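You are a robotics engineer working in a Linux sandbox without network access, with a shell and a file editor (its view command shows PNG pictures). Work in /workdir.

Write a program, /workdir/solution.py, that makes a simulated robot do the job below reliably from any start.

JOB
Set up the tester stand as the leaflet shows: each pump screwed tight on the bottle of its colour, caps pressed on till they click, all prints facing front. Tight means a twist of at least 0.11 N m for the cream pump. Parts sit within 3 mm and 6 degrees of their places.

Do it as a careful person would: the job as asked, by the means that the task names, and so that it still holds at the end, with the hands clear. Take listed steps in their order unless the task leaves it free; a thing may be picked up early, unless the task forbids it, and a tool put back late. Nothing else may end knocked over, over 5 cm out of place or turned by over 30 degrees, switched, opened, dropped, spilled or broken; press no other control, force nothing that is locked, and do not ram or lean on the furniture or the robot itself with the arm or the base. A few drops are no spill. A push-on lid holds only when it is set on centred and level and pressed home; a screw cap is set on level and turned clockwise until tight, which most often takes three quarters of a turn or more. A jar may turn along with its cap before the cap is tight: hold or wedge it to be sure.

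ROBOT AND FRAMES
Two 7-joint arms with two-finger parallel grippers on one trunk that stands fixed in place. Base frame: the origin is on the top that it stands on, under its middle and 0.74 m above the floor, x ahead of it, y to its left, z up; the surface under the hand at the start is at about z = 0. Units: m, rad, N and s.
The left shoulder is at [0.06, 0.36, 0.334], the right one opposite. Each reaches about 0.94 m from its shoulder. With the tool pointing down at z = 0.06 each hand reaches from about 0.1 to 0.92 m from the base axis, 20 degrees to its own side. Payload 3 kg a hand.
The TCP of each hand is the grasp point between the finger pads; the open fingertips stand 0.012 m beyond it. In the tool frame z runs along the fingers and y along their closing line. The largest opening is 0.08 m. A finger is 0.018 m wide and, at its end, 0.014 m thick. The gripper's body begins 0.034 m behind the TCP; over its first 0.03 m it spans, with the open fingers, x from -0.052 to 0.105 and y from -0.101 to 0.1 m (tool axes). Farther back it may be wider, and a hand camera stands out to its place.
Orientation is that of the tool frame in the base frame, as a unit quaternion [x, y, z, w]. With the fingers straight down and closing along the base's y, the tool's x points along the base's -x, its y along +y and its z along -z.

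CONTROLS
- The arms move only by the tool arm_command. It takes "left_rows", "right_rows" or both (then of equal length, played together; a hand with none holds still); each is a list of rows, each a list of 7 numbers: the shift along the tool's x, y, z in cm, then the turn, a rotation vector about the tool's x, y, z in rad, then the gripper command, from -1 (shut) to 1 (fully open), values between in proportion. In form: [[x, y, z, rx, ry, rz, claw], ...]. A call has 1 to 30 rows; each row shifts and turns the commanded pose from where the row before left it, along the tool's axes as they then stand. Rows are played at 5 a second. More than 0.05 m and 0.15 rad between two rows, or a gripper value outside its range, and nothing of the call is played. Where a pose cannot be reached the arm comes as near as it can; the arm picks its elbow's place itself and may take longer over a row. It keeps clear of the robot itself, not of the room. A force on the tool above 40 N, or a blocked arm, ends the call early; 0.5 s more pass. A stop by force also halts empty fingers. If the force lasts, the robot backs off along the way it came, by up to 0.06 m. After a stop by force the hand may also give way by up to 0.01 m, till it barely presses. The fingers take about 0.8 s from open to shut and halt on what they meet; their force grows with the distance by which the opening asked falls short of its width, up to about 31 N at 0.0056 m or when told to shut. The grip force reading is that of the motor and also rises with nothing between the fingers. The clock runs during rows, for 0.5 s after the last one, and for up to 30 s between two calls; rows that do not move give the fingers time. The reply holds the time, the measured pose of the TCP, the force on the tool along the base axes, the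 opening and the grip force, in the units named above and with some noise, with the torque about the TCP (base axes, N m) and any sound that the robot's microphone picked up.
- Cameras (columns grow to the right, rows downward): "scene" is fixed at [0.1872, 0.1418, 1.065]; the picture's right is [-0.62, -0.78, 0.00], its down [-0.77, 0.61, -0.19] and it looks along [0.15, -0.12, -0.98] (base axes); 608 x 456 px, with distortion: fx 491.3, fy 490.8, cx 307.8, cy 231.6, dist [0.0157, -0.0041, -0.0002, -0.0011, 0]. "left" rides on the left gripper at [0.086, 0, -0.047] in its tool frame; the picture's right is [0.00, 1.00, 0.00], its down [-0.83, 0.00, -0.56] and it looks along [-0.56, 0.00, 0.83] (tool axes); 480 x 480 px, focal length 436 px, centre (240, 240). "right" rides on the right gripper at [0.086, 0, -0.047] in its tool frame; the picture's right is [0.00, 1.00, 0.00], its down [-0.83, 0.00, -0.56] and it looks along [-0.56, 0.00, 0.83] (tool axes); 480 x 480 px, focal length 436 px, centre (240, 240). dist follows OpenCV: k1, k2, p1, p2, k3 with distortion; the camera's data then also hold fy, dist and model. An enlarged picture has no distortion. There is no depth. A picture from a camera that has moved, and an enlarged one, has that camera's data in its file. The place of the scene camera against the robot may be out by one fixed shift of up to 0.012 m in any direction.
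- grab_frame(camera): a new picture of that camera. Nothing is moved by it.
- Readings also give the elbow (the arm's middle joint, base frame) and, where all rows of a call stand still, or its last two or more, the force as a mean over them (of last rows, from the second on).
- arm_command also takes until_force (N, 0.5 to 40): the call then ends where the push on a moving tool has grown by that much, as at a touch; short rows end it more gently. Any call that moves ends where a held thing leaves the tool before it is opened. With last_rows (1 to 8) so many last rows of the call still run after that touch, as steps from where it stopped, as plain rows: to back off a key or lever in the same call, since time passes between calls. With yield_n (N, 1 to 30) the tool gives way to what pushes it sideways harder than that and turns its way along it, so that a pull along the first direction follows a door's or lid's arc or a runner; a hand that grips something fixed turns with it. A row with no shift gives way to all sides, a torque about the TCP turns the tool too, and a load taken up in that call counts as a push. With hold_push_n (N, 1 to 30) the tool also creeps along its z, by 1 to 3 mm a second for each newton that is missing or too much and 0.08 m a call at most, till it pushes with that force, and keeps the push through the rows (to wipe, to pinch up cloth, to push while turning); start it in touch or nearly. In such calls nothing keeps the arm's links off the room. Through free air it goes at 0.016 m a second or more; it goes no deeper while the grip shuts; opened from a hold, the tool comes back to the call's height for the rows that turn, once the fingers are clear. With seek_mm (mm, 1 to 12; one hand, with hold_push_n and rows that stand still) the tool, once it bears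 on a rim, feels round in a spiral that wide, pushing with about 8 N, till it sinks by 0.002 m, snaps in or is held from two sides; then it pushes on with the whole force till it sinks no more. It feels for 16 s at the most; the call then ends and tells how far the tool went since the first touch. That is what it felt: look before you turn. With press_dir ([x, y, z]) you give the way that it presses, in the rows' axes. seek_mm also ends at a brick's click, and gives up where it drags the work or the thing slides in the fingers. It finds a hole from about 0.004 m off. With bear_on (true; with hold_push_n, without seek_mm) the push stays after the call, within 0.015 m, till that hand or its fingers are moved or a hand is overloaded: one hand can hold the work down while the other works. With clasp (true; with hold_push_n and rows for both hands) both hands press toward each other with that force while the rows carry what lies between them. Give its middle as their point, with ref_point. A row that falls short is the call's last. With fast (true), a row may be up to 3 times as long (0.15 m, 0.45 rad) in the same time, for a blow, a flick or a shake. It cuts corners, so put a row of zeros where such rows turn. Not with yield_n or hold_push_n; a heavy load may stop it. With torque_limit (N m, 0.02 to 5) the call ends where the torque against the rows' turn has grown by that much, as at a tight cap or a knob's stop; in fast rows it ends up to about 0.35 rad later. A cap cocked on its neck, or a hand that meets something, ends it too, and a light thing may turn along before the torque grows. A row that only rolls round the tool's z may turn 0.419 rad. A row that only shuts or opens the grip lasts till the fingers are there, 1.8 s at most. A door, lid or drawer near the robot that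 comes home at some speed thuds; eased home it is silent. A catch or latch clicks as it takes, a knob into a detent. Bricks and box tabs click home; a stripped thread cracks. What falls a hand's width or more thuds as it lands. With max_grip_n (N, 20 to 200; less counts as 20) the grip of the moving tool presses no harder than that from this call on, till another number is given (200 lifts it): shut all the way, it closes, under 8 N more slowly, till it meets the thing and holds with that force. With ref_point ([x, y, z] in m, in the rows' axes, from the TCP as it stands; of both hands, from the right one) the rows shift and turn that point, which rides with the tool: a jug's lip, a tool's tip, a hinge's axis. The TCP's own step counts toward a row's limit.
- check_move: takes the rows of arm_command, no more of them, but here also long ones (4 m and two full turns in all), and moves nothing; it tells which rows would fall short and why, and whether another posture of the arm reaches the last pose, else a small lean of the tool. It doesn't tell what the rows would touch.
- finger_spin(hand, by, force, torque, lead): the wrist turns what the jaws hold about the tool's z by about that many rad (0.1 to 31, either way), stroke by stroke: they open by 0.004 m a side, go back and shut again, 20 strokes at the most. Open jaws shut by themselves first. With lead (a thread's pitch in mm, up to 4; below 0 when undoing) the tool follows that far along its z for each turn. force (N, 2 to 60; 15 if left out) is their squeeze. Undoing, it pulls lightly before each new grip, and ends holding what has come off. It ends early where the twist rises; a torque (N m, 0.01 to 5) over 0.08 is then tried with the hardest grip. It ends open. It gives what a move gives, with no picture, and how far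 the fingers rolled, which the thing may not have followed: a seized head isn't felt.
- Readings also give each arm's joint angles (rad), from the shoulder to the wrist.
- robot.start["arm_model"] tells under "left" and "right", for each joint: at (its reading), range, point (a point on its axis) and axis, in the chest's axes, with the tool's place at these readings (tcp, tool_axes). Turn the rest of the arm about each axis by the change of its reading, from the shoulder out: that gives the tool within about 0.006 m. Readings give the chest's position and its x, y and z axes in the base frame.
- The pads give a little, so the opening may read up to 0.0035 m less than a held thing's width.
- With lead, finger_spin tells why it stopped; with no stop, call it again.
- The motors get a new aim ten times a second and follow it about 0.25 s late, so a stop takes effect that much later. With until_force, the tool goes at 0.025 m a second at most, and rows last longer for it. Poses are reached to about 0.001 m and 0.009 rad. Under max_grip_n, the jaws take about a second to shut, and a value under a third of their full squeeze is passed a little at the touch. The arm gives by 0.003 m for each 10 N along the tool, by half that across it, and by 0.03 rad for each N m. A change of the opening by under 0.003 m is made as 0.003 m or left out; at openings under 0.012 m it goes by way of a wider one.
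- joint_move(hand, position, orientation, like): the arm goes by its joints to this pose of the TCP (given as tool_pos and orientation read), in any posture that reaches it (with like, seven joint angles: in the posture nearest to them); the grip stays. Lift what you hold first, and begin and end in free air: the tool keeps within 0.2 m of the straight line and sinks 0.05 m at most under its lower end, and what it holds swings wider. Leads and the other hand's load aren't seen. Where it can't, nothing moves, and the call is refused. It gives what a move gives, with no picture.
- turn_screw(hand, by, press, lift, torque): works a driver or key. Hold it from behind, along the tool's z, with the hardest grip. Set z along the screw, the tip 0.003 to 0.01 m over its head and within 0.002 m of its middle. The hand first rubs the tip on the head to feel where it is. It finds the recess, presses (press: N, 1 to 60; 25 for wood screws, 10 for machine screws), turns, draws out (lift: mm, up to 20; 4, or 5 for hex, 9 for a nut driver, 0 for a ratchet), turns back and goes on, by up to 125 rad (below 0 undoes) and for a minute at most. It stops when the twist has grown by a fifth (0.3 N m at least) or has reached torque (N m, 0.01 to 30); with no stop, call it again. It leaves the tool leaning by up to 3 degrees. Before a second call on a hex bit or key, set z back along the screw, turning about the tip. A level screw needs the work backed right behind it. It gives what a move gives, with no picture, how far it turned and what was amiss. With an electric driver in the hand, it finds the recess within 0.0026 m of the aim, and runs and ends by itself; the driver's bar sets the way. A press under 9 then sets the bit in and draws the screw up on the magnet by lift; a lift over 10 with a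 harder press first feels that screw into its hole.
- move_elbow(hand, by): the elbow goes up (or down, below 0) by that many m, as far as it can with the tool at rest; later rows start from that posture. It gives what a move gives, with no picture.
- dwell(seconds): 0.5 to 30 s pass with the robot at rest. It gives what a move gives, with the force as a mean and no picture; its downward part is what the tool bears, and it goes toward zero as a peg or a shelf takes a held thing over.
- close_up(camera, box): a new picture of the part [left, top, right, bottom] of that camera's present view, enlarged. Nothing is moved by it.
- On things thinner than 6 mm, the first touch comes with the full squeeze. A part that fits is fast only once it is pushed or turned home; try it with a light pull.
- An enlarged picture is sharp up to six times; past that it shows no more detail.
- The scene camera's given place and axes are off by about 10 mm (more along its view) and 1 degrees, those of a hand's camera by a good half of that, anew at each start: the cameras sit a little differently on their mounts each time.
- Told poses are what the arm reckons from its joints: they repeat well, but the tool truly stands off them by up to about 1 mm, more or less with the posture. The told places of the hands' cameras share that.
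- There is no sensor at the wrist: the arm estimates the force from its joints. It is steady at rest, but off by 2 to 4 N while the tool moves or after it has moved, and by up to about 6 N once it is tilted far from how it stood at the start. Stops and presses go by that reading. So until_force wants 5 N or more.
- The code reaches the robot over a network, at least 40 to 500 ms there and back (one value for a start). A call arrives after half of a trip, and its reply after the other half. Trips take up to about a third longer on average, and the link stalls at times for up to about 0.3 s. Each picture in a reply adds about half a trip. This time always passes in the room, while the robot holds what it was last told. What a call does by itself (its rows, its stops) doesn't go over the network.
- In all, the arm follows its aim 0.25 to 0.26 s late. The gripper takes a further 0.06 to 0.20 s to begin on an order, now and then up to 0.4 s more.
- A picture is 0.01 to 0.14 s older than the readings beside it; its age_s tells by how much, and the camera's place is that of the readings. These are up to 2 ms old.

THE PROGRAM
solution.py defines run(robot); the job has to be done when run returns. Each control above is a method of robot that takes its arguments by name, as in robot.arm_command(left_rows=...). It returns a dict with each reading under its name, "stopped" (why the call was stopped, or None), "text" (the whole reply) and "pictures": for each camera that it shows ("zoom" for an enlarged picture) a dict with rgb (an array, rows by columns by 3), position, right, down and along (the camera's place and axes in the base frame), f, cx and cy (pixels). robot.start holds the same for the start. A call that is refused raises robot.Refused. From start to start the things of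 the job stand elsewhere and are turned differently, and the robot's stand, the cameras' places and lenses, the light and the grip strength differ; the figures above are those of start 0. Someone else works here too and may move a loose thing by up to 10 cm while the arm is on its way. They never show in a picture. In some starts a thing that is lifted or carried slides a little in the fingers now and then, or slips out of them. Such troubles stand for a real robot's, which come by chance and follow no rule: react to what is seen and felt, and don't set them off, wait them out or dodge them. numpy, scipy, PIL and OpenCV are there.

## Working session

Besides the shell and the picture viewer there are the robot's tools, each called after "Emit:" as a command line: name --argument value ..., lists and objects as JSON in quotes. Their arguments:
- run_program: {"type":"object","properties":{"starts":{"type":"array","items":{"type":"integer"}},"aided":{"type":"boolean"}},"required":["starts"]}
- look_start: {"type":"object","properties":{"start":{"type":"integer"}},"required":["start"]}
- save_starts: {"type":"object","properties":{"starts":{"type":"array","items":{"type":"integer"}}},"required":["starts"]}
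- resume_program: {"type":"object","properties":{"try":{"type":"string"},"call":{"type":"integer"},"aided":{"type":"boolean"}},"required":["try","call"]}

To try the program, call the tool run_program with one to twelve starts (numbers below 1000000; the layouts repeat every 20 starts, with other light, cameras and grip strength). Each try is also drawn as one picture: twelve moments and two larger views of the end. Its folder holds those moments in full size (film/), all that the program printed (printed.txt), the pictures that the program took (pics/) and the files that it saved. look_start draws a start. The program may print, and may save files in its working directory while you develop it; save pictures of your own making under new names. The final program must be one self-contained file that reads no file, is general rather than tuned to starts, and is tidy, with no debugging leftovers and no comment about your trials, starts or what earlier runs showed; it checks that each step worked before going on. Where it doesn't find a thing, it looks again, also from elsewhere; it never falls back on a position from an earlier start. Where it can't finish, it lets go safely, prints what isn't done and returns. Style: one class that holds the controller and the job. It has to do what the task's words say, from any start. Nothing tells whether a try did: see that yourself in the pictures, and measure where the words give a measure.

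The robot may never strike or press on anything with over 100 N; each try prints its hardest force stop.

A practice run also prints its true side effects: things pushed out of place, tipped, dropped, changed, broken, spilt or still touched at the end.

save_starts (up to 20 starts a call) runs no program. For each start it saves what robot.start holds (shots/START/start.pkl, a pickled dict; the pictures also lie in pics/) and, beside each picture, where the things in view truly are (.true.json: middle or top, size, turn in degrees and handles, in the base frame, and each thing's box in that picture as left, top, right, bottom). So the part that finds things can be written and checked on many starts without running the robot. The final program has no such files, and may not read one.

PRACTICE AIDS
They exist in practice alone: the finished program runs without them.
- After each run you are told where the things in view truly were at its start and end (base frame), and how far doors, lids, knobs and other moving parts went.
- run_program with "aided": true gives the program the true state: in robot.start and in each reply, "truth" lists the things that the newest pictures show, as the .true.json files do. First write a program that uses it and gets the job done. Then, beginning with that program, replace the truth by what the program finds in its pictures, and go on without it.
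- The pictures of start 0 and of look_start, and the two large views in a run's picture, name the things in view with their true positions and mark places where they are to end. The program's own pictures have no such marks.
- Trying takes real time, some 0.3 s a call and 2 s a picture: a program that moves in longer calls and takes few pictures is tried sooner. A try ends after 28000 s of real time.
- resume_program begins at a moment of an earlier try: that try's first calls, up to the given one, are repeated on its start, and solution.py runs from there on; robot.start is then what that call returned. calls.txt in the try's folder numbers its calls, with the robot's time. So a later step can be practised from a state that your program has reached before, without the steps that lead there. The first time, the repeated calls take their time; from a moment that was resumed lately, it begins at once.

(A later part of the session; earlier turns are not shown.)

```bash
cd /workdir && cat src/20_robot.py
```

```text
class Setback(Exception):
    """A step did not work out; it may be tried again."""


class NoWay(Setback):
    """No plan was found; nothing has moved."""


class TesterStandJob:
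    """The controller of both arms and the job."""

    def __init__(self, robot):
        self.robot = robot
        self.readings = robot.start
        self.arms = {hand: self.model_arm(hand) for hand in HANDS}
        self.fixtures = np.vstack([POLE] + [np.column_stack([arm.centres, arm.radii + 0.022])[arm.links == 0]
                                            for arm in self.arms.values()])
        self.mount = {camera: np.eye(4) for camera in (*HANDS, "scene")}
        self.table_colour = {}
        self.random = np.random.default_rng(1)
        self.things = {}
        for kind, colour in (("stand", "slate"), ("room", None), ("leaflet", None), ("rest", "wood"),
                             ("rack", "wood"), ("card", "teal"), ("block", "yellow")):
            self.add_thing(kind, kind, colour)
        for colour in COLOURS:
            self.add_thing(f"{colour} bottle", "bottle", colour)
            self.add_thing(f"{colour} pump", "pump", colour)
        for number in (1, 2, 3):
            self.add_thing(f"cap {number}", "cap", "white")
        self.stand = self.things["stand"]
        self.active, self.clicked = None, False
        self.floor = TALLEST  # the arms keep above it while it is not known where things stand

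    def add_thing(self, name, kind, colour):
        self.things[name] = Record(name=name, kind=kind, colour=colour, shape=SHAPES[kind],
                                   pose=None, last_seen=None, seat=None, stage=0, votes=None)

    # The arms' geometry

    def model_arm(self, hand):
        """An arm's joints at the start, and balls round its links with 15 mm to spare."""
        start = self.robot.start
        model = start["arm_model"][hand]
        chest = shift(*start["chest position"])
        points, axes = apply(chest, np.array(model["point"])), unit(np.array(model["axis"]))
        tool = chest @ frame(model["tcp"], turn_of(np.array(model["tool_axes"]).T))
        shoulder, _, upper, elbow, wrist, _, flange = points
        back, up = unit(axes[4] * (axes[4] @ (elbow - wrist))), -tool[:3, 2]
        bulge = unit(np.cross(up, flange - wrist)) * -np.sign(shoulder[1])
        balls = [(0, shoulder * [1, 1, z], 0.072) for z in (0.25, 0.45, 0.68)]
        balls += [(0, shoulder * [1, 1, 0] - [back_by, 0, -0.01], 0.09) for back_by in (0.015, 0.07)]
        balls += [(1, shoulder + axes[1] * side, 0.07) for side in (-0.06, 0.06)]
        balls += [(2, shoulder + (upper - shoulder) * part, 0.062) for part in (0.3, 0.55, 0.8)]
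        balls += [(3, elbow + axes[3] * side, 0.062) for side in (-0.055, 0.055)]
        balls += [(4, wrist + back * way, 0.062) for way in (0.3, 0.23)]
        balls += [(5, wrist + back * way + bulge * out, 0.045)
                  for way, out in ((0.17, 0.04), (0.115, 0.07), (0.06, 0.08), (0, 0.08))]
        balls += [(6, wrist + bulge * 0.01, 0.058)]
        balls += [(6, flange + up * way, 0.05) for way in (0.1, 0.145)]
        return Record(hand=hand, zero=np.array(model["at"]), limits=np.array(model["range"]),
                      easy_limits=np.array(model["range"]) + [0.12, -0.12],
                      points=points, axes=axes, tool=tool, base=shoulder * [1, 1, 0],
                      links=np.array([ball[0] for ball in balls]),
                      centres=np.array([ball[1] for ball in balls]),
                      radii=np.array([ball[2] for ball in balls]) + 0.015,
                      opening=OPEN, load=None, grasp=None, firm_grasp=None, held_width=0.0, park=None,
                      above=None, origin=None, visited=[], shunned=[], refused=[])

    @staticmethod
    def link_poses(arm, postures):
        """How each link has moved since the start."""
        poses = [np.broadcast_to(np.eye(4), postures.shape[:-1] + (4, 4))]
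        for point, axis, angles in zip(arm.points, arm.axes, np.moveaxis(postures - arm.zero, -1, 0)):
            joint = poses[0].copy()
            joint[..., :3, :3] = about(axis, angles)
            joint[..., :3, 3] = point - joint[..., :3, :3] @ point
            poses.append(poses[-1] @ joint)
        return np.stack(poses, -3)

    def tool_at(self, arm, postures):
        return self.link_poses(arm, postures)[..., 7, :, :] @ arm.tool

    @staticmethod
    def postures_for(arm, pose):
        """The postures that reach a tool pose, for many angles of the last joint."""
        axes, points = arm.axes, arm.points
        last = np.arange(*arm.limits[6], 0.04) - arm.zero[6]
        whole, back = pose[:3, :3] @ arm.tool[:3, :3].T, about(axes[6], -last)
        turn = whole @ back
        offset = turned(whole, points[6] - back @ points[6] - arm.tool[:3, 3]) + pose[:3, 3]
        span = length(turn @ points[4] + offset - points[0])
        fore, upper = points[4] - points[3], points[0] - points[3]
        cosine = (fore @ fore + upper @ upper - span ** 2) / (2 * length(fore) * length(upper))
        shoulder = turned(undone(turn), points[0] - offset) - points[4]
        middle, found = arm.limits.mean(1), []
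        for elbow_sign, wrist_sign in product((1, -1), repeat=2):
            bend = angle_about(axes[3], fore, upper) + elbow_sign * np.arccos(np.clip(cosine, -1, 1))
            elbow = about(axes[3], bend)
            *wrist, exists = two_angles(axes[4], axes[5], shoulder,
                                        turned(undone(elbow), upper) - fore, wrist_sign)
            rest = turn @ undone(elbow @ about(axes[4], wrist[0]) @ about(axes[5], wrist[1]))
            for sign in (1, -1):
                *swing, _ = two_angles(axes[0], axes[1], axes[2], rest @ axes[2], sign)
                twist = undone(about(axes[0], swing[0]) @ about(axes[1], swing[1])) @ rest
                angles = [*swing, angle_about(axes[2], axes[1], twist @ axes[1]), bend, *wrist, last]
                postures = (np.stack(angles, -1) + arm.zero - middle + np.pi) % (2 * np.pi) - np.pi + middle
                inside = (postures > arm.limits[:, 0] + 0.115) & (postures < arm.limits[:, 1] - 0.115)
                found.append(postures[exists & (abs(cosine) < 0.985) & inside.all(1)])
        return np.concatenate(found)

    @staticmethod
    def hand_balls(opening, load=None, grasp=None):
        """Balls round the fingers, the hand and its load, in the tool frame."""
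        half = opening / MM / 2
        parts = [grid(xs, (-half - out, half + out), zs, radius) for xs, out, zs, radius in (
            ((-3, 3), 6, (6, -2), 6), ([0], 9.5, [-12], 9.5), ((0,), 14, [-25], 13))] + [HAND]
        for low, high in load.shape.boxes / MM if load else ():
            radius = max(6, min(high - low) / 2)
            balls = grid(*(np.linspace(a + radius * 0.7, b - radius * 0.7, int((b - a) / radius / 2.5) + 2)
                           for a, b in zip(low, high)), radius)
            balls[:, :2] *= 0.6 if load.shape.round else 1
            parts.append(np.column_stack([apply(inverse(grasp), balls[:, :3]), balls[:, 3]]))
        return np.concatenate(parts)

    def arm_balls(self, arm, postures, carried):
        """Centres and radii of an arm's balls and of those that its tool carries."""
        links = self.link_poses(arm, postures)
        own = links[..., arm.links, :, :]
        centres = np.concatenate([turned(own[..., :3, :3], arm.centres) + own[..., :3, 3],
                                  apply(links[..., 7, :, :] @ arm.tool, carried[:, :3])], -2)
        return centres, np.append(arm.radii, carried[:, 3])

    def carried_by(self, arm):
        return self.hand_balls(self.width(arm), arm.load, arm.grasp)

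    def other(self, arm):
        return self.arms[HANDS[1 - HANDS.index(arm.hand)]]

    # Clearance

    def room_gaps(self, centres, radii, skip=(), floor=-1.0, within=0.06):
        """How far each ball stays off the things and above a floor; at most within."""
        points = centres.reshape(-1, 3)
        radii = np.broadcast_to(radii, centres.shape[:-1]).ravel()
        gaps = np.minimum(points[:, 2] - radii - floor, within)
        held = [arm.load for arm in self.arms.values()]
        for thing in self.things.values():
            if thing.pose is None or any(thing is spared for spared in (*skip, *held)):
                continue
            local, boxes = (points - thing.pose[:3, 3]) @ thing.pose[:3, :3], thing.shape.boxes
            if thing.shape.round:
                local = np.column_stack([length(local[:, :2]), 0 * radii, local[:, 2]])
            outside = np.maximum(boxes[:, 0].min(0) - local, local - boxes[:, 1].max(0)).max(1)
            near = np.flatnonzero(outside - radii < within)
            local = local[near, None]
            apart = length(np.maximum(np.maximum(boxes[:, 0] - local, local - boxes[:, 1]), 0))
            gaps[near] = np.minimum(gaps[near], apart.min(1, initial=1) - radii[near])
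        return gaps.reshape(centres.shape[:-1])

    def hand_gaps(self, poses, carried, skip=()):
        """The least gaps of the hand in some poses: to the room, and to the zone round the
        robot's fixed parts in which the arm tends to hold back."""
        centres = apply(poses, carried[:, :3])
        apart = (cdist(centres.reshape(-1, 3), self.fixtures[:, :3]) - self.fixtures[:, 3]).min(1)
        return (self.room_gaps(centres, carried[:, 3], skip, self.floor).min(),
                (apart.reshape(len(poses), -1) - carried[:, 3]).min())

    def clearance(self, arm, postures, carried, skip=(), partner=None):
        """The least gap of each posture to the room and the robot. partner is the other
        arm's posture, if not its present one."""
        other = self.other(arm)
        centres, radii = self.arm_balls(arm, postures, carried)
        links = np.append(arm.links, np.full(len(carried), 7))
        moving, outer, inner = links >= 2, links >= 5, links <= 2
        moved = centres[:, moving]
        gaps = self.room_gaps(moved, radii[moving], skip, self.floor).min(1)
        fixed, sizes = self.arm_balls(other, self.posture(other) if partner is None else partner,
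                                      self.carried_by(other))
        boom = np.linspace(POLE[-1, :3], self.robot.start["pictures"]["scene"]["position"], 6)
        fixed = np.vstack([fixed, POLE[:, :3], boom])
        sizes = np.concatenate([sizes + 0.007, POLE[:, 3], np.full(len(boom), 0.08)])
        points = moved.reshape(-1, 3)
        near = (np.maximum(points.min(0) - fixed, fixed - points.max(0)).max(1) - sizes) < 0.13
        apart = (cdist(points, fixed[near]) - sizes[near]).min(1, initial=1)
        gaps = np.minimum(gaps, (apart.reshape(len(postures), -1) - radii[moving]).min(1))
        for first, second, spare in ((outer, inner, 0.01), (links == 7, (links == 4) | (links == 3), 0.0)):
            apart = length(centres[:, first, None] - centres[:, None, second])
            gaps = np.minimum(gaps, (apart - radii[first, None] - radii[second]).min((1, 2)) + spare)
        return gaps

    # Readings and plain moves

    def call(self, control, **arguments):
        """Calls the robot, and keeps track of what the hands hold."""
        reply = getattr(self.robot, control)(**arguments)
        if "left_tool_pos" in reply:
            self.readings = reply
        self.clicked |= "snap" in (reply.get("heard") or "")
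        for arm in self.arms.values():
            if arm.load:
                thing = arm.load
                thing.pose = self.tool(arm) @ inverse(arm.grasp)
                if "left the tool" in (reply.get("stopped") or "") or self.width(arm) < 0.9 * arm.held_width - 0.002:
                    arm.load = None
                    self.lose(thing)
                    raise Setback(f"the {thing.name} slipped out of the fingers")
        if "passed its limit" in (reply.get("stopped") or ""):
            raise Setback("a hand met something hard")
        return reply

    def lose(self, thing):
        """Forgets a thing's pose, but not where to look for it."""
        if thing.pose is not None:
            thing.last_seen = self.middle(thing) * [1, 1, 0]
        thing.pose, thing.stage = None, 0

    def tool(self, arm):
        return frame(self.readings[f"{arm.hand}_tool_pos"],
                     Rotation.from_quat(self.readings[f"{arm.hand}_orientation"]).as_rotvec())

    def posture(self, arm):
        return np.array(self.readings[f"{arm.hand}_joint angles"])

    def width(self, arm):
        return self.readings[f"{arm.hand}_gripper_width"]

    def play(self, arm, steps, **options):
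        """Plays rows of a shift (m) and a turn, in the tool's axes."""
        claw = float(np.clip(2 * arm.opening / OPEN - 1, -1, 1))
        rows = [[*map(float, np.multiply(step, [100] * 3 + [1] * 3)), claw] for step in steps]
        for first in range(0, len(rows), 30):
            reply = self.call("arm_command", **{f"{arm.hand}_rows": rows[first:first + 30]}, **options)
            if reply["stopped"]:
                break
        return reply

    def steps_to(self, arm, pose, stride):
        start = self.tool(arm)
        way, turn = pose[:3, 3] - start[:3, 3], turn_of(inverse(start) @ pose)
        count = int(max(length(way) / stride, length(turn) / 0.12)) + 1
        return [np.append(way @ (start @ spin(*turn * index / count))[:3, :3], turn) / count
                for index in range(count)]

    def glide(self, arm, pose, stride=0.02, touch=None):
        """Moves the tool in a straight line; with touch, till it meets that force.
        Tells whether it was stopped."""
        options = {"until_force": touch} if touch else {}
        return bool(self.play(arm, self.steps_to(arm, pose, stride) + [np.zeros(6)], **options)["stopped"])

    def settle(self, arm, pose, point=np.zeros(3)):
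        """Moves to a pose close by, till a point of the tool frame is right where it belongs."""
        for tries in range(4):
            miss = length(apply(pose, point[None]) - apply(self.tool(arm), point[None]))[0]
            if miss < (0.0006 if tries < 3 else 0.003):
                return
            self.glide(arm, pose)
        arm.shunned.append(self.posture(arm))
        raise Setback(f"the {arm.hand} arm falls {miss / MM:.0f} mm short of its aim")

    def set_fingers(self, arm, opening):
        arm.opening = opening
        self.play(arm, [np.zeros(6)])

    def rise(self, arm, height):
        self.glide(arm, shift(z=height) @ self.tool(arm))

    # Planning

    def strain(self, arm, postures):
        """How awkward postures are: near their limits, twisted, leaning far back, far from the
        present one, or like one that led to trouble."""
        room = np.minimum(postures - arm.limits[:, 0], arm.limits[:, 1] - postures)
        return (1.5 * np.exp(-room / 0.15).sum(-1) + 0.25 * postures[:, 2] ** 2 + 0.15 * postures[:, 4] ** 2
                + 5 * np.maximum(-1.15 - postures[:, 1], 0) + 0.15 * abs(postures - self.posture(arm)) @ [1, 1, 1, 1, 1, 1, 0.4]
                + sum(4 * np.exp(-length(postures - other) ** 2) for other in arm.shunned))

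    def best_posture(self, arm, poses, carried, skip=(), partner=None, extra=None):
        """The least awkward posture at the first pose from which the arm follows the others
        clear of everything, as (cost, posture). extra adds to the cost of postures."""
        tracks = []
        for pose in poses:
            postures = self.postures_for(arm, pose)
            if not len(postures):
                return None
            if tracks:
                apart = cdist(tracks[-1], postures)
                keep = apart.min(1) < 0.65
                tracks = [track[keep] for track in tracks]
                postures = postures[apart.argmin(1)[keep]]
            tracks.append(postures)
        costs = np.mean([self.strain(arm, track) for track in tracks], 0) + (extra(tracks[0]) if extra else 0)
        costs += 4 * np.maximum(length(np.diff(tracks, axis=0)) - 0.2, 0).sum(0)
        order = np.argsort(costs)
        for batch in (order[:16:2], order[16::4][:24]):
            if not len(batch):
                break
            gaps = self.clearance(arm, tracks[0][batch], carried, skip, partner)
            fits = gaps > 0.008
            total = costs[batch] + 30 * np.maximum(0.03 - gaps, 0)
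            for track in tracks[1:]:
                gaps = self.clearance(arm, track[batch], self.hand_balls(OPEN)[-5:-1], skip, partner)
                fits &= gaps > 0.002
                total += 30 * np.maximum(0.02 - gaps, 0)
            if fits.any():
                best = np.where(fits, total, np.inf).argmin()
                return total[best], tracks[0][batch[best]]
        return None

    def passable(self, arm, ends, margin):
        """A test for postures on a route: they keep a margin, which tapers to what the route's
        ends have, and hold a bottle about as upright as those do."""
        carried = self.carried_by(arm)
        margins = self.clearance(arm, ends, carried)

        def lean(postures):
            bottle = arm.load and arm.load.kind == "bottle"
            return (self.tool_at(arm, postures) @ inverse(arm.grasp))[:, 2, 2] if bottle else np.ones(len(postures))

        def test(postures):
            need = np.minimum(margin, (margins + 3 * margin * abs(postures[:, None] - ends) @ LEVERS).min(1))
            return (self.clearance(arm, postures, carried) > need - 0.003) & (lean(postures) > lean(ends).min() - 0.25)

        return test

    @staticmethod
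    def advance(arm, start, goal, passable):
        """The posture up to which a move by the joints gets on its way to the goal."""
        line = np.linspace(start, goal, int(abs(goal - start) @ LEVERS / 0.03) + 3)
        for first in range(1, len(line), 12):
            blocked = np.flatnonzero(~passable(line[first:first + 12]))
            if len(blocked):
                goal = line[max(0, first + blocked[0] - 3)]
                break
        legs = np.array([(start, goal), (goal, start)])
        return start if any(length(legs - leg).max(1).min() < 0.4 for leg in arm.refused) else goal

    def waypoints(self, arm, start, goal, scatter):
        """Postures to steer for between two others: likely ones, then scattered ones. These do
        not lean far back, as the robot would then pick another place for the elbow."""
        found = arm.visited[-12:]
        for end in (start, goal):
            pose = self.tool_at(arm, end)
            inward = unit((arm.base - pose[:3, 3]) * [1, 1, 0])
            for up, back in ((0.07, 0), (0.16, 0), (0.1, 0.12), (0.1, -0.12), (0.28, 0)):
                postures = self.postures_for(arm, shift(*up * UP + back * inward) @ pose)
                if len(postures):
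                    found.append(postures[length(postures - end).argmin()])
        for blend in np.linspace(start, goal, 5):
            for shoulder, elbow in ((-0.3, 2.2), (-0.7, 2.4), (-1.2, 2.3), (0.0, 1.7)):
                found.append([blend[0] + blend[2], shoulder, 0, elbow, 0, np.pi - elbow - shoulder, blend[6]])
        found = np.array(sorted(found, key=lambda posture: length(posture - start) + length(posture - goal)))
        strays = found[self.random.integers(len(found), size=scatter)] + self.random.normal(0, 0.6, (scatter, 7))
        strays[:, 1] = np.clip(strays[:, 1], -0.85, 1.1)
        return np.clip(np.vstack([goal, found, strays]), *arm.easy_limits.T)

    def way_out(self, arm, end, passable):
        """Branches of short moves that lead from a route's end toward more room."""
        branches = [[end]]
        for _ in range(6):
            tip = branches[-1][-1]
            near = np.clip(tip + self.random.normal(0, 0.04 / LEVERS, (40, 7)), *arm.easy_limits.T)
            gaps = self.clearance(arm, np.vstack([tip, near]), self.carried_by(arm))
            best = near[gaps[1:].argmax()]
            if gaps[0] < min(0.04, gaps.max()) and self.advance(arm, tip, best, passable) is best:
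                branches.append(branches[-1] + [best])
            if gaps[0] > 0.04:
                break
        return branches

    def effort(self, arm, path):
        """The length of a path of postures; a load counts for more the higher it is carried."""
        postures = np.linspace(path[:-1], path[1:], 7, axis=1).reshape(-1, 7)
        places = self.tool_at(arm, postures)[:, :3, 3]
        risk = bool(arm.load) * (1 + np.maximum(places[1:, 2] - 0.2, 0) / 0.05)
        return length(np.diff(places, axis=0)) @ risk + 0.3 * (abs(np.diff(path, axis=0)) @ LEVERS + 0.1).sum()

    def shortened(self, arm, path, passable):
        """A path without the corners that it does not need; with a load, the others are drawn in."""
        path = list(path)
        for turn in range(25 if arm.load else 1):
            index = 1
            while index < len(path) - 1:
                before, corner, after = path[index - 1:index + 2]
                nearer = corner + self.random.random((8, 7)) ** 3 * ((before + after) / 2 - corner)
                nearer = np.clip(nearer + self.random.normal(0, 0.02 / LEVERS, (8, 7)), *arm.easy_limits.T)
                options = [[before, after]] + [[before, other, after] for other in (nearer if turn else ())]
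                efforts = [self.effort(arm, option) for option in (*options, [before, corner, after])]
                for option in (options[k] for k in np.argsort(efforts)[:4] if efforts[k] < efforts[-1]):
                    if all(self.advance(arm, *leg, passable) is leg[1] for leg in zip(option, option[1:])):
                        path[index - 1:index + 2] = option
                        break
                index += path[index] is not after
        return path

    def route(self, arm, goal):
        """Postures that lead to the goal clear of everything. Two trees of moves grow from its
        ends till they meet; with a load, the best of a few such meetings is taken."""
        start, paths = self.posture(arm), []
        for margin, scatter in ((0.025, 80), (0.014, 200), (0.008, 500)):
            passable = self.passable(arm, np.array([start, goal]), margin)
            if self.advance(arm, start, goal, passable) is goal:
                return [goal]
            trees = [self.way_out(arm, end, passable) for end in (start, goal)]
            for count, target in enumerate(self.waypoints(arm, start, goal, scatter)):
                branches = {}
                for side in (count % 2, 1 - count % 2):
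                    nearest = min(trees[side], key=lambda branch: abs(branch[-1] - target) @ LEVERS)
                    aim, target = target, self.advance(arm, nearest[-1], target, passable)
                    branches[side] = nearest + [target]
                    if length(target - nearest[-1]) > 0.1:
                        trees[side].append(branches[side])
                if target is aim:
                    paths.append(self.shortened(arm, branches[0][:-1] + branches[1][::-1], passable))
                    if not arm.load or len(paths) % 3 == 0:
                        break
            best = min(paths, key=partial(self.effort, arm), default=None)
            if best and (not arm.load or margin < 0.02 or self.effort(arm, best) < 1 + self.effort(arm, [start, goal])):
                return best[1:]
        arm.shunned.append(goal)
        raise NoWay(f"the {arm.hand} arm finds no clear way")

    def swing(self, arm, goal, depth=0):
        """One leg of a route, in pieces that stay near a straight line; tells whether the robot
        took it as asked. With a load, a piece that it refuses may still pass in halves."""
        start = self.posture(arm)
        poses = self.tool_at(arm, np.linspace(start, goal, 9))
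        places = poses[:, :3, 3]
        if depth > 2 or (length(places - np.linspace(places[0], places[-1], 9)).max() < 0.15
                         and places[:, 2].min() > min(places[[0, -1], 2]) - 0.035):
            try:
                reply = self.call("joint_move", hand=arm.hand, position=places[-1].tolist(),
                                  orientation=Rotation.from_matrix(poses[-1, :3, :3]).as_quat().tolist(),
                                  like=goal.tolist())
                if reply["stopped"]:
                    arm.refused.append(np.array([start, goal]))
                    raise Setback(f"the {arm.hand} arm was stopped on its way: {reply['stopped']}")
                asked, reached = self.arm_balls(arm, np.array([goal, self.posture(arm)]), HAND)[0]
                return length(asked - reached).max() < 0.05
            except self.robot.Refused:
                if depth > 2 or not arm.load:
                    return False
        return self.swing(arm, (start + goal) / 2, depth + 1) and self.swing(arm, goal, depth + 1)

    def travel(self, arm, goal):
        """Brings an arm to a posture, by another route where a leg is refused."""
        for _ in range(4):
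            for posture in self.route(arm, goal) if abs(goal - self.posture(arm)).max() > 0.02 else ():
                arm.above = None
                arm.visited.append(self.posture(arm))
                if not self.swing(arm, posture):
                    arm.refused.append(np.array([self.posture(arm), posture]))
                    break
            else:
                arm.above = self.tool(arm)
                return
        arm.shunned.append(goal)
        raise NoWay(f"the {arm.hand} arm's moves are refused")

    def parking(self, arm):
        """A posture out of the other arm's way: swung out to its own side, or else folded."""
        if arm.park is None:
            postures = np.array([(swing, shoulder, 0, elbow, 0, np.pi - elbow - shoulder, 0)
                                 for swing, shoulder, elbow in ((-1.6, -0.55, 2.4), (0, -1.15, 2.35),
                                                                (0.3, -1.15, 2.35), (-1.6, -1.15, 2.35))])
            gaps = self.clearance(arm, postures, self.hand_balls(OPEN), partner=postures[0])
            arm.park = postures[np.minimum(gaps, 0.045).argmax()]
        return arm.park

    def take_turn(self, arm, posture):
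        """Gets the other arm out of the way and brings this one to a posture."""
        other, self.active = self.other(arm), arm
        if not other.load and abs(self.parking(other) - self.posture(other)).max() > 0.15:
            self.travel(other, self.parking(other))
        self.travel(arm, posture)
```

```bash
cd /workdir && sed -n 1,326p src/40_job.py
```

```text
    # Finding a thing again

    def middle(self, thing):
        return apply(thing.pose, thing.shape.middle[None])[0]

    def gone(self, thing, views):
        """Whether the pictures show a thing's place without it; if it is there, its pose is refined."""
        return self.support(thing, views, thing.pose)[1] > 15 and not self.confirm(thing, views)

    def search(self, thing, views=()):
        """Finds a thing that has moved, and whatever moved with it: near its last place, or anywhere."""
        self.lose(thing)
        views, self.floor = list(views), TALLEST if thing.kind == "card" else HIGH - 0.015
        try:
            for leans in () if thing.last_seen is None else ((0, 15), (30, 40), (45, 55)):
                views += self.look_at(thing.last_seen, 0.38, leans=leans)
                if leans[0]:
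                    for other in self.things.values():
                        if other.colour and not other.stage and other.pose is not None and self.gone(other, views):
                            self.lose(other)
                    self.take_stock(views)
                    if not self.missing():
                        return
            self.survey()
        finally:
            self.floor = 0.0
        if thing.pose is None:
            raise Setback(f"the {thing.name} was not found")

    def inspect(self, thing):
        """Looks at a thing's faces till it is clear which of them bears its mark."""
        if thing.pose is None:
            self.search(thing)
        for sides in ((0, 180), (0, -30, 30), (150, 180, 210), (-45, 45), (135, 225)):
            if self.certainty(thing) > 0.8:
                return
            points, normal = MARKS[thing.kind]
            x, y, z = thing.pose[:3, :3] @ normal
            angles = ({"leans": (0, 20)} if abs(z) > 0.7 else
                      {"leans": (50, 35), "headings": np.arctan2(-y, -x) + np.array(sides) * DEGREE})
            views = self.look_at(apply(thing.pose, points).mean(0), 0.2 + thing.shape.size / 2, thing=thing, **angles)
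            if self.gone(thing, views):
                self.search(thing, views)
            else:
                self.read_mark(thing, views)

    # Choosing grasps

    @staticmethod
    def grip_width(thing, grasp):
        return np.ptp(thing.shape.boxes[0], axis=0)[abs(grasp[:3, 1]).argmax()]

    @staticmethod
    def across(thing):
        """The level axis of a fallen part along which the fingers can close on it."""
        extent = np.ptp(thing.shape.boxes[0], axis=0)
        return next(axis for axis in (Y, X, UP) if abs(thing.pose[2, :3] @ axis) < 0.72 and extent @ axis < 0.05)

    def grasps(self, thing, goal):
        """Sets of tool poses in a part's frame, with their lean, that take it as it lies and
        can set it down with the side goal up."""
        kind = HANDLING[thing.kind]
        if upright(thing.pose):
            for lean in kind.pitches:
                higher = tip_depth(lean * DEGREE) - tip_depth(0)
                yield lean, [shift(x * MM - kind.ahead * np.sin(pitch * DEGREE), 0, height * MM + higher)
                             @ pointing(yaw * DEGREE, pitch * DEGREE)
                             for (x, height, yaw), pitch in product(kind.grips, {lean, -lean})]
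            return
        across, up, (low, high) = self.across(thing), thing.pose[2, :3], thing.shape.boxes[0]
        up = unit(up - across * (up @ across))
        swing = angle_about(across, up, goal)
        if abs(goal @ across) > 0.5 or abs(swing) > 2.2:
            return
        for lean in (45, 35, 55, 25) if abs(swing) > 0.8 else (0, 20, -20, 35, -35, 50, -50):
            back = about(across, np.copysign(1, swing) * lean * DEGREE) @ up
            point = (low + high) / 2
            for side in {tuple(np.round(up)), tuple(np.round(goal))}:
                half = np.abs(side) @ (high - low) / 2
                lowest = tip_depth(np.arccos(np.clip(back @ side, 0, 1))) + 0.0025 - kind.rests_at * (side[2] > 0)
                point = point + np.multiply(side, max(half - tip_depth(0), lowest - half))
            yield abs(lean), [frame(point, turn_of(np.column_stack([np.cross(back, line), line, -back])))
                              for line in (across, -across)]

    def rough_grasps(self, thing):
        """Grasps that merely get hold of a thing in an awkward place, the surest first. Each comes
        with the turn that the closing fingers give the thing, and with how far they must open."""
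        low, high = thing.shape.boxes[0]
        half, found = (high - low) / 2, []
        for across in np.eye(3)[(abs(thing.pose[2, :3]) < 0.72) & (half < 0.025)]:
            up = unit(thing.pose[2, :3] * (1 - across))
            along = np.eye(3)[(half * (1 - across)).argmax()]
            reach = half @ along - 0.009
            for skew, roll in product((0, -25, 25, -45, 45), (0, -20, 20, -32, 32)):
                twist = spin(z=skew * DEGREE) @ spin(x=roll * DEGREE)
                spare = (half @ across + 0.01 * np.sqrt(1 - twist[1, 1] ** 2)) / twist[1, 1] - half @ across + 0.005
                costs, grasps = [], []
                for pitch, line in product(range(-60, 61, 15), (across, -across)):
                    back = about(across, pitch * DEGREE) @ up
                    turn = frame(turn=turn_of(np.column_stack([np.cross(back, line), line, -back])))
                    for off, out in product(np.linspace(-reach, reach, int(reach / 0.006) * 2 + 3)[1:-1],
                                            (0.002, 0.007) if thing.shape.round else (0.002, 0.007, 0.013)):
                        costs.append((abs(skew) + abs(roll) + abs(pitch) / 2) / 10 + abs(off) / 0.03 + out / 0.01)
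                        grasps.append(shift(*low + half + off * along + out * back) @ turn)
                hand, grasps = self.hand_balls(2 * (half @ across + spare)), np.array(grasps)
                gaps = self.room_gaps(apply(thing.pose @ grasps @ twist, hand[:, :3]), hand[:, 3], floor=0).min(1)
                costs = costs + 500 * np.maximum(0.004 - gaps, 0) + self.random.random(len(gaps))
                found += [(costs[k], grasps[k], grasps[k] @ twist @ inverse(grasps[k]), spare)
                          for k in np.argsort(costs) if gaps[k] > 0.001 and half @ across + spare < OPEN / 2][:12]
        return [choice[1:] for choice in sorted(found, key=lambda choice: choice[0])]

    def access(self, arm, thing, pose, grasp, spare, skip=(), taking=False):
        """The best way for an arm to bring a grasp down on a thing in this pose, with the
        fingers so much wider than it; None if there is none. It comes straight down; to take
        the thing, also slanted along the fingers or, into a holder, with a small step."""
        kind, other = HANDLING[thing.kind], self.other(arm)
        opening = self.grip_width(thing, grasp) + 2 * spare
        hand, loaded = self.hand_balls(opening), self.hand_balls(opening, thing, grasp)
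        spins = thing.shape.round and abs(pose[2, 2]) > 0.98
        turns = np.array([spin(z=yaw * DEGREE) for yaw in range(0, 360 if spins else 1, 10)])
        gaps = self.room_gaps(apply(pose @ turns @ grasp, hand[:, :3]), hand[:, 3], [thing, *skip]).min(1)
        bottom, load, ways = apply(pose, thing.shape.corners)[:, 2].min(), loaded[len(hand):], []
        for tier, top in enumerate((max(HIGH - bottom, kind.clear + 0.03), HIGH + 0.035 - bottom, kind.clear)):
            for turn, bent in product(turns[gaps > 0.001], {False, taking}):
                tool = pose @ turn @ grasp
                over = partial(raised, tool[:3, 2] / min(tool[2, 2], -0.5) if bent and not skip else UP,
                               -0.005 * self.stand.pose[:3, 1] * (bent and bool(skip)))
                line = np.array([over(z) @ tool for z in np.linspace(top, 0, 17)])
                gap, zone = self.hand_gaps(line, hand, [thing, *skip])
                if gap < 0.001 or zone < -0.015 or self.hand_gaps(line[-1:], HAND)[0] < 0.001:
                    continue
                free = self.room_gaps(apply(line, load[:, :3]), load[:, 3], [thing, *skip], within=0.0)
                scrape = (free[-1].min() - free.min()) * taking
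                found = scrape < 0.005 and self.best_posture(arm, line[::4], loaded, [thing],
                                                             None if other.load else self.parking(other))
                if found:
                    cost = (found[0] + 250 * max(0.012 - min(gap, zone), 0) + 3 * (zone < 0) + 1000 * scrape
                            + tier / 2 + bent)
                    ways.append(Record(cost=cost, posture=found[1], spot=pose, turn=turn, over=over, top=top,
                                       opening=opening))
            if ways:
                return min(ways, key=lambda way: way.cost)
        return None

    def way_in(self, thing, seat, base, arm, grasp):
        return self.access(arm, thing, seat, grasp, HANDLING[thing.kind].spare, [] if base is self.stand else [base])

    def plan(self, thing, onward, goal=UP):
        """The arm, the grasp and the way down to a thing, or None. onward gives the way to its
        next place, if any, for an arm and a grasp; there it will have the side goal up."""
        plans, held_by = [], []
        if thing.kind in HOLDERS and upright(thing.pose):
            held_by = [self.things[HOLDERS[thing.kind][0]]]
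        for lean, grasps in self.grasps(thing, goal):
            for arm, grasp in product(self.arms.values(), grasps):
                take = (self.access(arm, thing, thing.pose, grasp, 0.011, held_by, taking=True)
                        or self.access(arm, thing, thing.pose, grasp, 0.004, held_by, taking=True))
                give = take and (onward(arm, grasp) if onward else take)
                if give:
                    cost = (take.cost + give.cost + 0.5 * abs(take.posture - give.posture) @ LEVERS
                            + (abs(grasp[0, 3]) + grasp[2, 3] * (thing.kind == "block")) / 0.04
                            + 0.6 * (arm is not self.active) + lean / 12 * upright(thing.pose))
                    plans.append((cost, arm, grasp, take))
            if plans and min(plan[0] for plan in plans) < 5.5 + lean / 8:
                break
        return min(plans, key=lambda plan: plan[0])[1:] if plans else None

    def rough_plan(self, thing, onward):
        """As plan, for a thing that none of the usual grasps reaches."""
        for grasp, turn, spare in self.rough_grasps(thing):
            ways = [(arm, self.access(arm, thing, thing.pose @ turn, grasp, spare, taking=True))
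                    for arm in self.arms.values()]
            for arm, way in sorted((found for found in ways if found[1]), key=lambda found: found[1].cost):
                if onward(arm, grasp):
                    way.turn = turn @ way.turn
                    return arm, grasp, way
        return None

    # Taking and setting down

    def take(self, thing, arm, grasp, way):
        """Picks a thing up, after looking at it from above and from close by."""
        self.take_turn(arm, way.posture)
        self.set_fingers(arm, way.opening)
        views = []
        near = apply(thing.pose, thing.shape.corners)[:, 2].max() - (thing.pose @ grasp)[2, 3] + 0.025
        for height in (way.top, min(near, way.top)):
            if views:
                self.glide(arm, way.over(height) @ thing.pose @ way.turn @ grasp)
            views.append(self.snapshot(arm.hand))
            if self.gone(thing, views[-1:]) or self.gone(thing, views):
                self.lose(thing)
                raise Setback(f"the {thing.name} is no longer where it was seen")
        self.settle(arm, way.over(height) @ thing.pose @ way.turn @ grasp)
        arm.origin, way.spot, self.clicked = way, thing.pose, False
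        self.grip(arm, thing, thing.pose @ way.turn, grasp)
        self.lift(arm, way)

    def grip(self, arm, thing, pose, grasp):
        """Goes down round a thing and closes the fingers on it."""
        if self.glide(arm, pose @ grasp, 0.005, touch=7):
            self.lose(thing)
            arm.shunned.append(arm.origin.posture)
            raise Setback(f"the fingers met something on their way to the {thing.name}")
        self.settle(arm, pose @ grasp)
        for _ in range(2):
            self.set_fingers(arm, 0.0)
            if -0.0037 < self.width(arm) - self.grip_width(thing, grasp) < 0.002:
                break
        else:
            self.lose(thing)
            raise Setback(f"the fingers did not close on the {thing.name}")
        off = inverse(self.tool(arm)) @ pose @ grasp
        arm.load, arm.grasp = thing, grasp @ shift(-off[0, 3], 0, -off[2, 3])
        arm.held_width, arm.firm_grasp = self.width(arm), arm.grasp

    def lift(self, arm, way):
        start = self.tool(arm)
        if self.glide(arm, way.over(0.03) @ start, 0.005, touch=15):
            thing, arm.load = arm.load, None
            self.lose(thing)
            raise Setback(f"the {thing.name} is stuck")
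        self.glide(arm, way.over(way.top) @ start)

    def side_view(self, arm):
        """A list with the other hand's picture of the held part; empty if it cannot see it."""
        other, thing = self.other(arm), arm.load
        if self.active is other:
            return [self.snapshot(other.hand)]
        angles = np.array((0, 20, -20, 40, -40) if thing.kind == "card" else (35, -35, 55, -55)) * DEGREE
        across = np.arctan2(*self.tool(arm)[1::-1, 1])
        return self.look_at(thing.pose[:3, 3], 0.22 + thing.shape.size / 2, [other], leans=(65, 50), thing=thing,
                            headings=across + np.append(angles, angles + np.pi))

    def measure_slide(self, arm, views):
        """Finds how the held part lies in the fingers; a small slide is likelier than a large one."""
        thing, tool, fits = arm.load, self.tool(arm), []
        reaches = (-0.003, -0.002, 0, 0) if thing.kind == "card" else (0.005, 0.003, -0.002, -0.001, 0, 0)
        for aside, down, turn in product((0, -0.005, 0.005), (0, 0.005), np.array((0, -0.008, 0.008)) / thing.shape.size):
            pose = shift(z=-down) @ tool @ frame(aside * X, turn * Y) @ inverse(arm.firm_grasp)
            pose = self.fit(thing, views, pose, IN_HAND, reaches, tool)
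            slide = inverse(tool) @ pose @ arm.firm_grasp
            merit = np.mean([self.merit(thing, [view], pose) for view in views])
            fits.append((merit - length(slide[:3, 3]) / 0.07 - length(turn_of(slide)) / 2, pose))
        score, pose = max(fits, key=lambda fit: fit[0])
        if score < 0.25:
            raise Setback(f"the {thing.name} cannot be made out in the fingers")
        arm.grasp = arm.firm_grasp = inverse(pose) @ tool

    def measure_load(self, arm, base):
        """Measures the held part, and tells where this arm's camera sees the thing under it.
        That camera shows a slide but hardly its extent, and the card only edge-on: then the
        other hand looks from the side."""
        thing, tool, views = arm.load, self.tool(arm), [self.snapshot(arm.hand)]
        seen, firm = self.refit(base, views), tool @ inverse(arm.firm_grasp)
        pose = self.fit(thing, views, firm, LEVEL, (0.004, 0.002, -0.002, -0.0015, -0.001, 0, 0))
        slide = (pose - firm)[:3, 3] @ tool[:3, :3]
        if (thing.kind != "card" and length(slide * [1, 0.5, 1]) < 0.0016
                and self.snugness(thing, views, pose, 0.0005) > 0.5):
            arm.grasp = inverse(pose) @ tool
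        else:
            for view in self.side_view(arm):
                view.error = inverse(self.eye(view)) @ seen @ inverse(self.refit(base, [view])) @ self.eye(view)
                views.append(view)
            self.measure_slide(arm, views)
        thing.pose = self.tool(arm) @ inverse(arm.grasp)
        return seen

    def hover(self, arm, seat, base):
        """Brings the held part down to just over its seat, measuring on the way. Gives the
        way taken and the seat as this arm has to aim at it."""
        thing = arm.load
        for _ in range(4):
            way, planned = self.way_in(thing, seat, base, arm, arm.grasp), arm.grasp
            if not way:
                raise NoWay(f"the {thing.name} cannot be set in as it lies in the fingers")
            self.take_turn(arm, way.posture)
            target = seat @ way.turn
            for height in (way.top, HANDLING[thing.kind].hover):
                self.glide(arm, shift(z=height) @ target @ arm.grasp, 0.012)
                seen = self.measure_load(arm, base) @ inverse(base.pose) @ seat
                target = shift(*(seen - seat)[:3, 3]) @ seat @ way.turn
                slide = inverse(planned) @ arm.grasp
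                if length(slide[:3, 3]) > 0.004 or length(turn_of(slide)) > 0.05:
                    self.rise(arm, way.top - height)
                    break
            else:
                self.settle(arm, shift(z=height) @ target @ arm.grasp, inverse(arm.grasp)[:3, 3])
                return way, target
        raise Setback(f"the {thing.name} keeps sliding in the fingers")

    def set_in(self, arm, seat, base):
        """Lowers the held part till it rests in its seat; it feels its way if it meets a rim."""
        thing, rests_at = arm.load, HANDLING[arm.load.kind].rests_at
        way, target = self.hover(arm, seat, base)
        self.glide(arm, shift(z=HANDLING[thing.kind].aim) @ target @ arm.grasp, 0.002, touch=8)
        if thing.pose[2, 3] - seat[2, 3] - rests_at > 0.002:
            self.play(arm, [np.zeros(6)] * 3, hold_push_n=8, seek_mm=4, press_dir=(-self.tool(arm)[2, :3]).tolist())
        short = thing.pose[2, 3] - seat[2, 3] - rests_at
        if short > 0.0025:
            raise Setback(f"the {thing.name} stopped {short / MM:.0f} mm short of its seat")
        return way

    def let_go(self, arm, way):
        """Opens the fingers and rises; gives pictures of the part from close by and from above."""
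        arm.load, views, start = None, [], self.tool(arm)
        self.set_fingers(arm, way.opening)
        self.play(arm, [np.zeros(6)] * 2)
        for height in (0.04, way.top):
            self.glide(arm, way.over(height) @ start)
            views.append(self.snapshot(arm.hand))
        return views

    def set_down(self, arm, way):
        """Sets the held part on a spot, where it has to be looked for afresh."""
        thing, tool = arm.load, way.spot @ way.turn @ arm.grasp
        self.take_turn(arm, way.posture)
        self.glide(arm, way.over(0.03) @ tool, 0.012, touch=8 if thing.kind in HOLDERS else None)
        self.glide(arm, shift(z=-0.002) @ tool, 0.003, touch=6)
        self.let_go(arm, way)
        self.lose(thing)

    # Moving a part that cannot go straight to its seat

    @contextmanager
```

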